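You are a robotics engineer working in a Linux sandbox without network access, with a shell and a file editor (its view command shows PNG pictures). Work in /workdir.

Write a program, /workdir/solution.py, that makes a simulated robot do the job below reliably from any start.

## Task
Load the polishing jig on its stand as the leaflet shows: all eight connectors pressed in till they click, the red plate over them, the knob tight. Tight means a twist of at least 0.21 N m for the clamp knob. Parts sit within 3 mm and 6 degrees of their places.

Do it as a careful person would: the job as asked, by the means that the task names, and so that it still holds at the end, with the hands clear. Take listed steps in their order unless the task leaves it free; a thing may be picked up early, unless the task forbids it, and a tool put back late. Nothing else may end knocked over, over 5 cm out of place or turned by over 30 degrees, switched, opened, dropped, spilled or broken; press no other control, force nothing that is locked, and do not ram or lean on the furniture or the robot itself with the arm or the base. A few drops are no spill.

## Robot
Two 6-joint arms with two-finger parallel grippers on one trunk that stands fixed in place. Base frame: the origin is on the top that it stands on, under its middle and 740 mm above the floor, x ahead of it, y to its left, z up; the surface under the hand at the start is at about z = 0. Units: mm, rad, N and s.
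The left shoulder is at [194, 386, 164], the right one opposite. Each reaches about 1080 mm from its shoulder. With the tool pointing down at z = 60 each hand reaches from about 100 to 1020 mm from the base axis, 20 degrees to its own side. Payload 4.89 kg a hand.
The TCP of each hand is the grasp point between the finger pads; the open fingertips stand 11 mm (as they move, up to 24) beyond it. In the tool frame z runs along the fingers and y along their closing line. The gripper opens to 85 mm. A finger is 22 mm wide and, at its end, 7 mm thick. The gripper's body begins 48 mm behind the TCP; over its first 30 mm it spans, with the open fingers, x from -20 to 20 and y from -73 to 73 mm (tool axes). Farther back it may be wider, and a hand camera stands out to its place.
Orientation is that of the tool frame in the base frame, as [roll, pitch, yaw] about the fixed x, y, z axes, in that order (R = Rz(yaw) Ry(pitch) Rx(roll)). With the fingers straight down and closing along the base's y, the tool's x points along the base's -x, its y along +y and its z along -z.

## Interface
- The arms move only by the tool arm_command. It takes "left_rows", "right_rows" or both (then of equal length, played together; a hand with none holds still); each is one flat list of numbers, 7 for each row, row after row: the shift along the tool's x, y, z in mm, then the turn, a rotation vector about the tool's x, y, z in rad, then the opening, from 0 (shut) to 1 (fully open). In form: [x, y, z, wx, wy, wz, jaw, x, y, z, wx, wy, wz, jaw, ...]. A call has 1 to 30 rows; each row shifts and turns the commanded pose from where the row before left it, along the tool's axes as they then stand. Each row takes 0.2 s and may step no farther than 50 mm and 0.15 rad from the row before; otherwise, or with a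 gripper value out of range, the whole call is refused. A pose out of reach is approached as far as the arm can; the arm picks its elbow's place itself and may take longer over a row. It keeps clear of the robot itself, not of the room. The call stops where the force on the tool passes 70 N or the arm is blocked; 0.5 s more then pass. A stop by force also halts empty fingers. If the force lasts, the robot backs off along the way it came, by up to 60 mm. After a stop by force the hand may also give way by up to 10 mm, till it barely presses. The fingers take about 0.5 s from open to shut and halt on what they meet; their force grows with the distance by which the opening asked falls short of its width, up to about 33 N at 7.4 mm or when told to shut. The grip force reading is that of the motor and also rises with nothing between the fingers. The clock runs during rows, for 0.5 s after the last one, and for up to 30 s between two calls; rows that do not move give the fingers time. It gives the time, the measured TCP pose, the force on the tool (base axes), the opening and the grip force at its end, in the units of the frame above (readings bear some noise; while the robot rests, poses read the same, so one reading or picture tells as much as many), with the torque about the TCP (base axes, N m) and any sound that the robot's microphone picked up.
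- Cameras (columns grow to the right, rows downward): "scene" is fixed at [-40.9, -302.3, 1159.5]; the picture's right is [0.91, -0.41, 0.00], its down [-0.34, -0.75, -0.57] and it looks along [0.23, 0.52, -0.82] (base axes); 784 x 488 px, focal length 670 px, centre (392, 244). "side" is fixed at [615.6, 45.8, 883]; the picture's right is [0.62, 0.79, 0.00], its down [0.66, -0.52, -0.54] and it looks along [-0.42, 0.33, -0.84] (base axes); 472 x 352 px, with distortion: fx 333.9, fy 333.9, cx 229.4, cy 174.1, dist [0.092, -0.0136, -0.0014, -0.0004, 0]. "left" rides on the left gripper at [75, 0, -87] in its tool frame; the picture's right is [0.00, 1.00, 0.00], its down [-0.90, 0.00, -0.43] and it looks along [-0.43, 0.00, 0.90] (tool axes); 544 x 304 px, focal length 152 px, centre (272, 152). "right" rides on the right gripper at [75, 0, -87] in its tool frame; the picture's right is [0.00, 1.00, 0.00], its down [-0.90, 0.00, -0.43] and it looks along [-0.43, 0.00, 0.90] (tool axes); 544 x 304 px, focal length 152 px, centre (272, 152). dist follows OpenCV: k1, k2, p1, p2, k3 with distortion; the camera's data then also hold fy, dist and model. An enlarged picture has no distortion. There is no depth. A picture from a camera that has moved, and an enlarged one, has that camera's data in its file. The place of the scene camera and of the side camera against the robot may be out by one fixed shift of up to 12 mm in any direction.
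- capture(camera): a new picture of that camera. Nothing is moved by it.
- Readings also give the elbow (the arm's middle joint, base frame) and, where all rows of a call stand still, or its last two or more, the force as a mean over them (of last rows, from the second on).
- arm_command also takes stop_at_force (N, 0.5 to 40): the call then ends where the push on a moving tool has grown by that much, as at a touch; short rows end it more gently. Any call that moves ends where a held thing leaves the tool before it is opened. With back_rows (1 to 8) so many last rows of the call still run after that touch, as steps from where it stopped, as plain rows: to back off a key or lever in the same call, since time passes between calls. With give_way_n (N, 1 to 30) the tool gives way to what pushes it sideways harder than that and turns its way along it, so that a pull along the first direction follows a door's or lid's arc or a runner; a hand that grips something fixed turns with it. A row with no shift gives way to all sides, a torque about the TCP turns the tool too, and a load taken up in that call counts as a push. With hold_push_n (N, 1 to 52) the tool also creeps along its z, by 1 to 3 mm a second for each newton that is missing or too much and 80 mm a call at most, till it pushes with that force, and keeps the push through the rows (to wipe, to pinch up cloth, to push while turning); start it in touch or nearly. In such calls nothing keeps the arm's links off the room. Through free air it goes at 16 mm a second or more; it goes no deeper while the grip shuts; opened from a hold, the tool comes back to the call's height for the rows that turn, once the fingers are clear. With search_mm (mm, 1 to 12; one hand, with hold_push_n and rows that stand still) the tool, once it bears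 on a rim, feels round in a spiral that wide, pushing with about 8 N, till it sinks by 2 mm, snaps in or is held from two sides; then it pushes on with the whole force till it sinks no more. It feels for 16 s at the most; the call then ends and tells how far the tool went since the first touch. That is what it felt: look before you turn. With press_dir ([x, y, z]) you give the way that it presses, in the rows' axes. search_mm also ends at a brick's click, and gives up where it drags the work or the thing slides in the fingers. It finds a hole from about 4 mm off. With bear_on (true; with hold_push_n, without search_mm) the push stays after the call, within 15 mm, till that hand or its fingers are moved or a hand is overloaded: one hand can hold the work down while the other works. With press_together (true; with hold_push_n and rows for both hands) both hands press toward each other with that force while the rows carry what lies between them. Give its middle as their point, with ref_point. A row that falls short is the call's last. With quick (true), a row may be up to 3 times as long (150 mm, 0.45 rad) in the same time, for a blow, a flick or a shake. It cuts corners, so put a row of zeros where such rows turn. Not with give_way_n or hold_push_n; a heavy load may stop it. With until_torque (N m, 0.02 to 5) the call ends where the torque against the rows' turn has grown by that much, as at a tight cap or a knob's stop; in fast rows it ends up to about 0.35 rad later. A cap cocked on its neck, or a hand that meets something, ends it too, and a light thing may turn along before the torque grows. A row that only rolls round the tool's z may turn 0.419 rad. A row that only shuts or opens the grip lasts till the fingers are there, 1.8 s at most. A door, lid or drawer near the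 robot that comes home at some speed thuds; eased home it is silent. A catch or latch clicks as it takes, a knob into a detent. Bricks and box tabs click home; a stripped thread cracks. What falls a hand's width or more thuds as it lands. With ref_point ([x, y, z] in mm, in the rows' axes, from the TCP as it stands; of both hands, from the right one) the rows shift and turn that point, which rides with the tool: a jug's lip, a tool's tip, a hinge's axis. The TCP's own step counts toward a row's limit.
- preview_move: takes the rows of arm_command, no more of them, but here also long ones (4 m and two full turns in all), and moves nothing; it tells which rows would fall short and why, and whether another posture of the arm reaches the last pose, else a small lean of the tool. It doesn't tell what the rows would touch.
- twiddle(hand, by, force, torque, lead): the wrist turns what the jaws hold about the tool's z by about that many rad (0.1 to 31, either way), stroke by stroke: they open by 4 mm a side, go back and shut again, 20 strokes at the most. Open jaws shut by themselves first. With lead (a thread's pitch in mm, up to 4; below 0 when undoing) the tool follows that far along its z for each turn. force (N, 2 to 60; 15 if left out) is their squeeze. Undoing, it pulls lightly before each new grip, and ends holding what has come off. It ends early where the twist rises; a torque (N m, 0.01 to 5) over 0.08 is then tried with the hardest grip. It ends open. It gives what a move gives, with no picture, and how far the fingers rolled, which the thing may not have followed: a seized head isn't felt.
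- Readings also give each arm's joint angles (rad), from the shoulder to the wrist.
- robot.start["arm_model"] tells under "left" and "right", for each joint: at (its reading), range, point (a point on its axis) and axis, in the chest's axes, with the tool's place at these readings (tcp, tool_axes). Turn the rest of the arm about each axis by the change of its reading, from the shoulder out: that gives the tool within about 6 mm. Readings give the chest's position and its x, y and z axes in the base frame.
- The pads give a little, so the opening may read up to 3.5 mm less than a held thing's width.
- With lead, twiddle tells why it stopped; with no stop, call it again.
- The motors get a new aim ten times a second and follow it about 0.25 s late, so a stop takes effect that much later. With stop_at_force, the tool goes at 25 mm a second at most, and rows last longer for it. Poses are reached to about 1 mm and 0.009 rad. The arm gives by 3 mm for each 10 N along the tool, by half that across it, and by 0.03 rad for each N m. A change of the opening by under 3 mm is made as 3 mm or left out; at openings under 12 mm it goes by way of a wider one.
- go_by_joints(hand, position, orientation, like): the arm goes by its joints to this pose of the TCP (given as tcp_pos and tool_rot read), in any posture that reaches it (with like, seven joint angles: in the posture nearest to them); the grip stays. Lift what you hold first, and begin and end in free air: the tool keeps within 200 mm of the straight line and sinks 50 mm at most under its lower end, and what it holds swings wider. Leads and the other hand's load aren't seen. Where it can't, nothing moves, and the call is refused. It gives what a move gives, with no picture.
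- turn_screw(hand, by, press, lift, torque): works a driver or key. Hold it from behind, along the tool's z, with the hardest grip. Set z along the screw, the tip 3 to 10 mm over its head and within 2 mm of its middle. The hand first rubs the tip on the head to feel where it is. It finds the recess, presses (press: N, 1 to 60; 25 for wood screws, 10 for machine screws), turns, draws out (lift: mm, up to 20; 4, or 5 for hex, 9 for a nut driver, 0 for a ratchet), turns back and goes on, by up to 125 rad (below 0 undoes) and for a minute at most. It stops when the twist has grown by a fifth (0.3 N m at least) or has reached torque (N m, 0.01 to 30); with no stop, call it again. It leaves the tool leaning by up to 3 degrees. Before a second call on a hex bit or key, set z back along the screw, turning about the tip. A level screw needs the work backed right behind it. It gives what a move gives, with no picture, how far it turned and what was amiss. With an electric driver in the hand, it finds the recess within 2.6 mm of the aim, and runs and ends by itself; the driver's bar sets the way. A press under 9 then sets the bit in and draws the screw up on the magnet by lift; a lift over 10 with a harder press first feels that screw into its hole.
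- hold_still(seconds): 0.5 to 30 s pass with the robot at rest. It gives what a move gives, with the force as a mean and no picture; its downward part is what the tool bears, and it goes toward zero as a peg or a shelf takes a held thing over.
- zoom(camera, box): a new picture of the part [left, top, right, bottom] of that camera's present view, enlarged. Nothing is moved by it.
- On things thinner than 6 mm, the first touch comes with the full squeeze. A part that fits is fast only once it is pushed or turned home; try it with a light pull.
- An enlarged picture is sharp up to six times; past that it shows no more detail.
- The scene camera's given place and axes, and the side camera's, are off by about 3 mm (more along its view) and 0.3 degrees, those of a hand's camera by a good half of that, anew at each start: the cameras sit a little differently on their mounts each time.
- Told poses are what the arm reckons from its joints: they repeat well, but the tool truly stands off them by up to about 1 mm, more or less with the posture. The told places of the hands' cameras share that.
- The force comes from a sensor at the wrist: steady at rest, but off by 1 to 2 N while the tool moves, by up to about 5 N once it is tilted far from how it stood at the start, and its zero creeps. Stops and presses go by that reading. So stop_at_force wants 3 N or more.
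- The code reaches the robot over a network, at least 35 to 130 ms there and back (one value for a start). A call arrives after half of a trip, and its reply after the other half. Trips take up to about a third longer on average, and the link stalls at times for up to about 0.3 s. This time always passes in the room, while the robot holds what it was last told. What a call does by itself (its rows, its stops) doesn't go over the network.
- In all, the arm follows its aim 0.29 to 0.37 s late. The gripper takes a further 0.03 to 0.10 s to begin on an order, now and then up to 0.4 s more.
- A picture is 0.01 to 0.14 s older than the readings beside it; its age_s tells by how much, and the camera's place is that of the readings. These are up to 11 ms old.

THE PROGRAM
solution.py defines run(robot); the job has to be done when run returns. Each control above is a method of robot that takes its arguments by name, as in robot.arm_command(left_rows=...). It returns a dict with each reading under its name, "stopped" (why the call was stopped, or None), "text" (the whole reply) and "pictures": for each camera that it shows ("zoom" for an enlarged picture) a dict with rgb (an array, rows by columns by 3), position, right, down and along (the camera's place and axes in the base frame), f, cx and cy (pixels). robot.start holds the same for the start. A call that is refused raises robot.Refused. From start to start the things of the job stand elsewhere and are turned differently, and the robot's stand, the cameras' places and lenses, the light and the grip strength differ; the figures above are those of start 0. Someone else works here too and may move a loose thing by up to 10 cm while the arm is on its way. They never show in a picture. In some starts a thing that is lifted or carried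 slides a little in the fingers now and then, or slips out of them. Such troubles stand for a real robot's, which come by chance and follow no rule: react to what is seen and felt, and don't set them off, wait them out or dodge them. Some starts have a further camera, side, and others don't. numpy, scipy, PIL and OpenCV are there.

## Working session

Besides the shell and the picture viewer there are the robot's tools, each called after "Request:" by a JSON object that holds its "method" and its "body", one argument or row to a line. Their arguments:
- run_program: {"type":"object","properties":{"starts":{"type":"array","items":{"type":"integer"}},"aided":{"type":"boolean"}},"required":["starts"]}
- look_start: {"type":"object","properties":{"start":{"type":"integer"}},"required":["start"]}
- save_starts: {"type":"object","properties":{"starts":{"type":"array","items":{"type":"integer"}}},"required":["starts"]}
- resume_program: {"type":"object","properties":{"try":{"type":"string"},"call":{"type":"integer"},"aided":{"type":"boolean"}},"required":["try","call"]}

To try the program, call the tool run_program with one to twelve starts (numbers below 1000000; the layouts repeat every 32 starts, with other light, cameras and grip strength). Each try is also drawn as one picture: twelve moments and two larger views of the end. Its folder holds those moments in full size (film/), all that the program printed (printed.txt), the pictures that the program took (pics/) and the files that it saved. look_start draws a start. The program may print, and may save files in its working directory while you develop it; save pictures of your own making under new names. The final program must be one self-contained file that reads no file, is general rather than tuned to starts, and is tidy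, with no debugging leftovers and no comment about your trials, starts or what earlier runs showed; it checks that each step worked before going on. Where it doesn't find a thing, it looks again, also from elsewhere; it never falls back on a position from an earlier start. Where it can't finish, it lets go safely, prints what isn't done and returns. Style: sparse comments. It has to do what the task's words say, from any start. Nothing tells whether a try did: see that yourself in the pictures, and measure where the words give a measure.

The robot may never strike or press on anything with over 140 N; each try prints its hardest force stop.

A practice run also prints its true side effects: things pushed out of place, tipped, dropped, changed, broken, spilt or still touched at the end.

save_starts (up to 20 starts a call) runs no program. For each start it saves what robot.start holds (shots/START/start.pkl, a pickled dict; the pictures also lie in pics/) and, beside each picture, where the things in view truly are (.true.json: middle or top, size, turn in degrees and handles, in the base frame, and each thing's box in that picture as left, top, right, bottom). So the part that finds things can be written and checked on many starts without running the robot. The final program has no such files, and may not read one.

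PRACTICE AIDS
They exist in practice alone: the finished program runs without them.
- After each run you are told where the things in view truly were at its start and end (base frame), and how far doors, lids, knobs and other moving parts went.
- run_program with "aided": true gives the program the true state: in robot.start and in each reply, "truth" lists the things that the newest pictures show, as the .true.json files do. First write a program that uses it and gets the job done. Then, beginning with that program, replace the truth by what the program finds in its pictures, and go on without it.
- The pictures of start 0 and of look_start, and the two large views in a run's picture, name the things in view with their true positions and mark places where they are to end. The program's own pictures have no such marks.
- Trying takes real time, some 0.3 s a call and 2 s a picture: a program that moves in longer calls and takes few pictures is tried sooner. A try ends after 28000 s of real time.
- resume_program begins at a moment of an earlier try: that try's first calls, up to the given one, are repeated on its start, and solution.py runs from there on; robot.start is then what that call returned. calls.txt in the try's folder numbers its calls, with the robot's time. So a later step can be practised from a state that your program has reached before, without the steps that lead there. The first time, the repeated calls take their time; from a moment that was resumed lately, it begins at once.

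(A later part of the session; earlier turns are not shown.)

```bash
cd /workdir && cmp solution.py out/final_b.py && python3 - <<'E'
import glob,cv2,numpy as np
L=[l.split() for l in open('runs/030_start112/calls.txt')]
prev=0;out=[]
for l in L:
    t=float(l[1]); n={'arm_command':'a','hold_still':'h','zoom':'Z','capture':'C','preview_move':'p'}.get(l[3],l[3])
    if n!='p': out.append(f"{l[0]}{n}" + (f"{t-prev:.0f}" if n=='a' else '') if n in'ZC' or t-prev>2 else n)
    prev=t
print(' '.join(out)[:3300])
print(' '.join(f.split('/')[-1][:-4] for f in sorted(glob.glob('runs/030_start112/pics/*.png'))))
E
```

```text
a a 3C 6a3 9a3 a h 12Z h 14C h 16Z 17C a a h 23Z a h 26C 27C 30a4 a h 33Z h 35C h 37Z 40a4 43a6 a h 46Z a h 49C 50C 53a3 h 55C 58a6 h 60C h 62Z 66a4 h 68Z 70a3 h 72Z a a 75a5 a a h a a 82a4 h 84Z a 87a4 a a a a a a a a a a a h 100Z 101C 104a4 h 106C h 108Z 112a4 h 114Z a a 117a4 a a h a a 124a6 h 126Z h 128Z a 131a3 a a a a a a a a a 144a6 h 146Z a a 149a4 a a h a a 156a3 h 158Z h 160Z a 163a3 a a a a a a a a a a a a a a a a a 184a4 h 186Z a a 189a4 a a h a a 196a6 h 198Z h 200Z a 203a3 a a a a a a a a a a a a a a a a a 224a4 h 226Z a a 229a4 a a h a a 236a3 h 238Z h 240Z a 243a3 a a a a a a a a a a a a a a a a a a 265a4 h 267Z a a 270a4 a a h a a 277a6 h 279Z h 281Z a 284a3 a a a a a a a a a a a a a a a a 304a6 h 306Z a a 309a4 a a h a a 316a3 h 318Z h 320Z a 323a4 a a a a a a a a a a 337a2 h 339Z a a 342a4 a a h a a 349a2 h 351Z h 353Z a 356a3 a a a a a a a a a a a a a a a a 376a6 h 378Z a a 381a4 a a h a a 388a6 h 390Z h 392Z a 395a3 a a a a a a a a a a a a a a a a a a a a a a a a a a a a a a a a a a h 431Z a a a a a a a a h 442Z a a a a a a a a a a a a a a a a a a a a a a a a a a a a a a a a a a a h 480Z a a a a a a a a a a a a a a a a a a a a a a a a a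 a a a a a a a h a h 517Z a a a a a a a a a a a a a a a a a a a a a a a a a a a a a a a h 551Z a a a a a a a a h 562Z a a a a a a a h 572Z a a a a a a a h 582Z a a a a a a a h 592Z a a a a a a a h 602Z a a a a a a a a a a a a a a a a a a a a a a a a a a a a a a a h 636Z a a a a a a a a a a a a a a a a a a a a a a a a a a a a a a a a a a 674a4 a h 677a4 a a a a a a a a 688a4 h 690C h 692Z 693C 696a2 h 698C h 700Z 701C 704a5 h 706C h 708Z 711a3 h 713Z 716a2 h 718Z 721a3 h 723Z 726a5 h 728Z 731a3 732C h 734C a 739a5 h 741Z a 743a4 744a3 a a h a a 751a4 752a5 753a3 a a a a 760a4 h 762Z 765a3 h 767Z 770a5 h 772Z 776a4 h 778Z a a 781a5 a a h a a a 791a4 h 793Z a a 796a5 a a h a a 803a4 h 805Z h 807Z a 810a3 a a a a a a a a a a a a a a a a 829a4 h 831C h 833Z 837a4 h 839Z 841a3 h 843Z a a 846a5 a a h a a 853a3 h 855Z a a a a a a a a a a a a a a a a a a a a a h 879Z 882a4 h 884C h 886Z 890a4 h 892Z 894a3 h 896Z a a 899a5 a a h a a 906a3 h 908Z a a a a a a a a a a a 922a3 a 924a5 a 926a5 a 928a5 a 930a7 a 932a5 a 934a5 a 936a5 a 938a6 a 940a5 a 942a6 a 944a5 a 946a6 a 948a5 a 950a8 a 952a5 a 954a6 a 956a5 a 958a6 a 960a5 a 962a8 a 964a5 a 966a6 a 968a5 a 970a6 a 972a5 h h h a a h h h a h h h a h h h a h h h a h h h a h h h a h h h a h h h a h h h a h h h a h h h a h h h a h h h a h h h a h h h a h h h a h h h a h h h a h h h a h h h a h h h a h h h a h h h a h h h a h h h a h h h a h h h a h h h a h h h a h h h a a a h 1101Z a
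000_left 000_right 000_scene 000_side 003_scene 013_zoom 015_left 017_zoom 018_scene 024_zoom 028_left 029_scene 036_zoom 038_left 040_zoom 051_zoom 054_left 055_scene 060_left 067_left 069_zoom 076_zoom 081_zoom 095_zoom 114_zoom 115_scene 1160_zoom 120_left 123_zoom 130_zoom 144_zoom 146_zoom 167_zoom 180_zoom 183_zoom 211_zoom 225_zoom 227_zoom 255_zoom 268_zoom 270_zoom 299_zoom 312_zoom 314_zoom 341_zoom 353_zoom 356_zoom 376_zoom 388_zoom 390_zoom 417_zoom 429_zoom 431_zoom 472_zoom 484_zoom 523_zoom 562_zoom 597_zoom 608_zoom 619_zoom 629_zoom 639_zoom 649_zoom 684_zoom 740_left 742_zoom 743_scene 748_left 750_zoom 751_scene 756_left 758_zoom 763_zoom 768_zoom 773_zoom 778_zoom 782_scene 784_left 791_zoom 813_zoom 818_zoom 823_zoom 829_zoom 844_zoom 857_zoom 859_zoom 883_left 885_zoom 891_zoom 896_zoom 908_zoom 932_zoom 937_left 939_zoom 946_zoom 950_zoom 962_zoom
```

View /workdir/runs/030_start112/film.png

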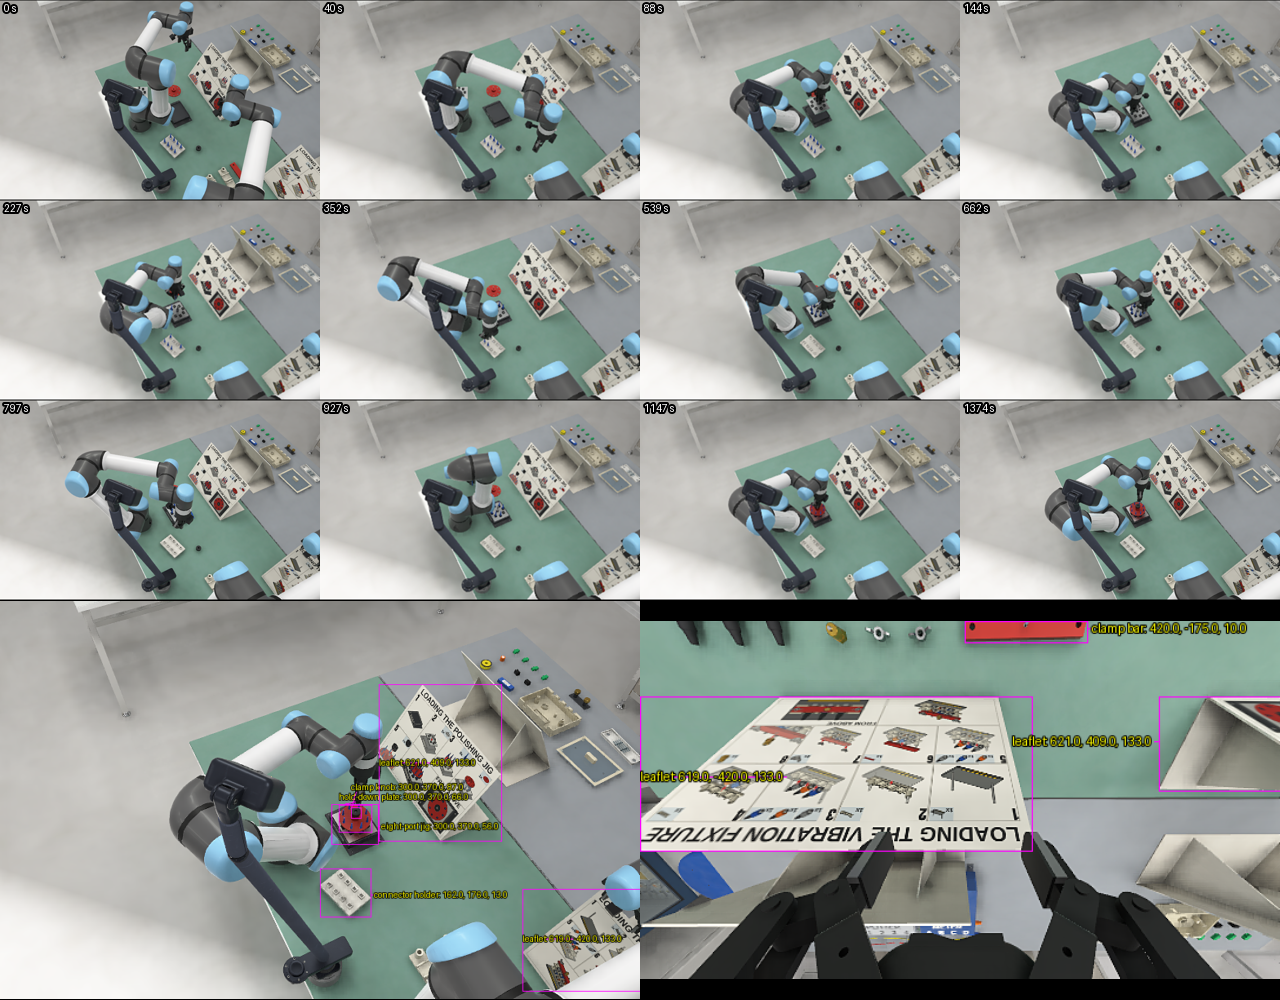

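```bash
cd /workdir && python3 - <<'E'
import cv2,numpy as np
ims=[]
for n in '429 431 472 484 523 597 649 684 768 773 778 791 813 823 829 844 857 859 891 946'.split():
    im=cv2.resize(cv2.imread(f'runs/030_start112/pics/{n}_zoom.png'),(435,243)); cv2.putText(im,n,(4,20),0,.7,(0,255,255),2); ims.append(im)
cv2.imwrite('out/t.png',np.vstack([np.hstack(ims[i:i+4]) for i in range(0,len(ims),4)]))
E
```

```text
(no output)
```

View /workdir/out/t.png

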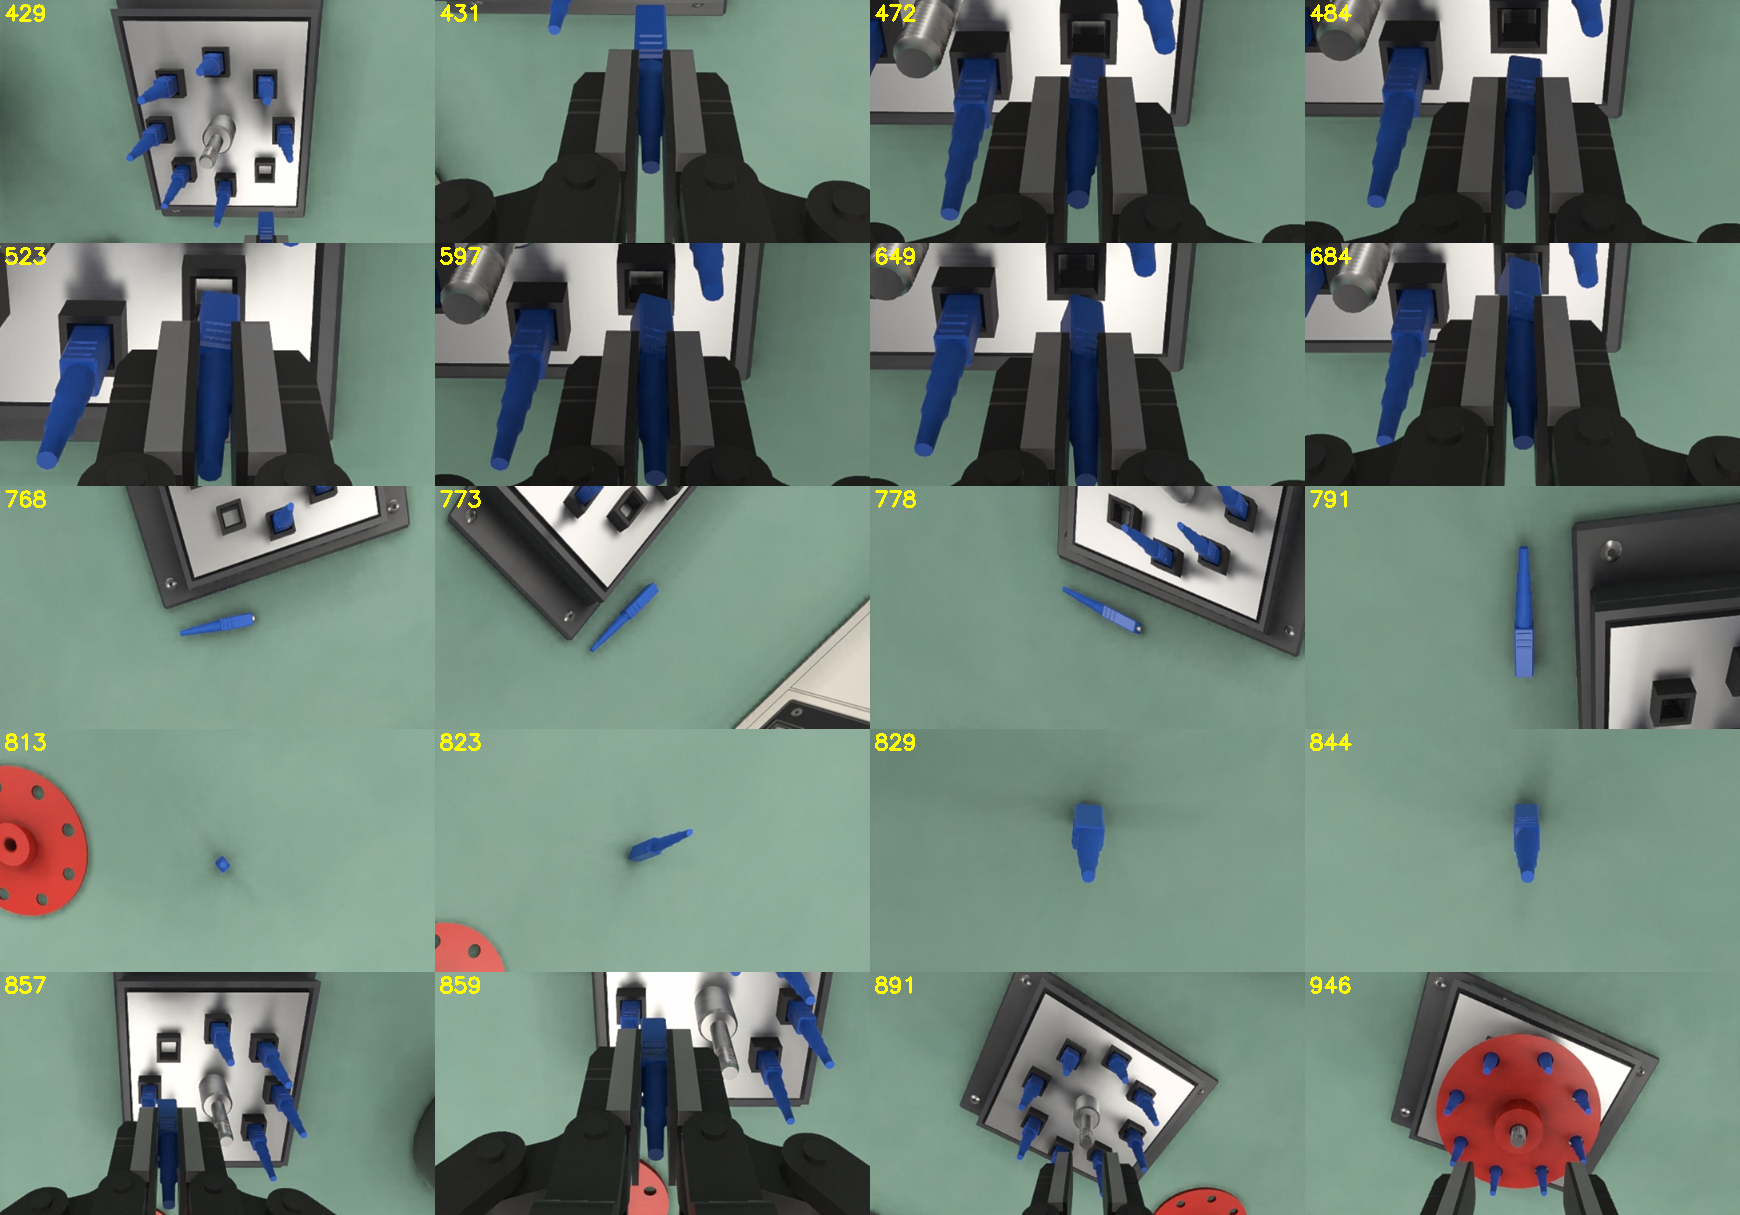

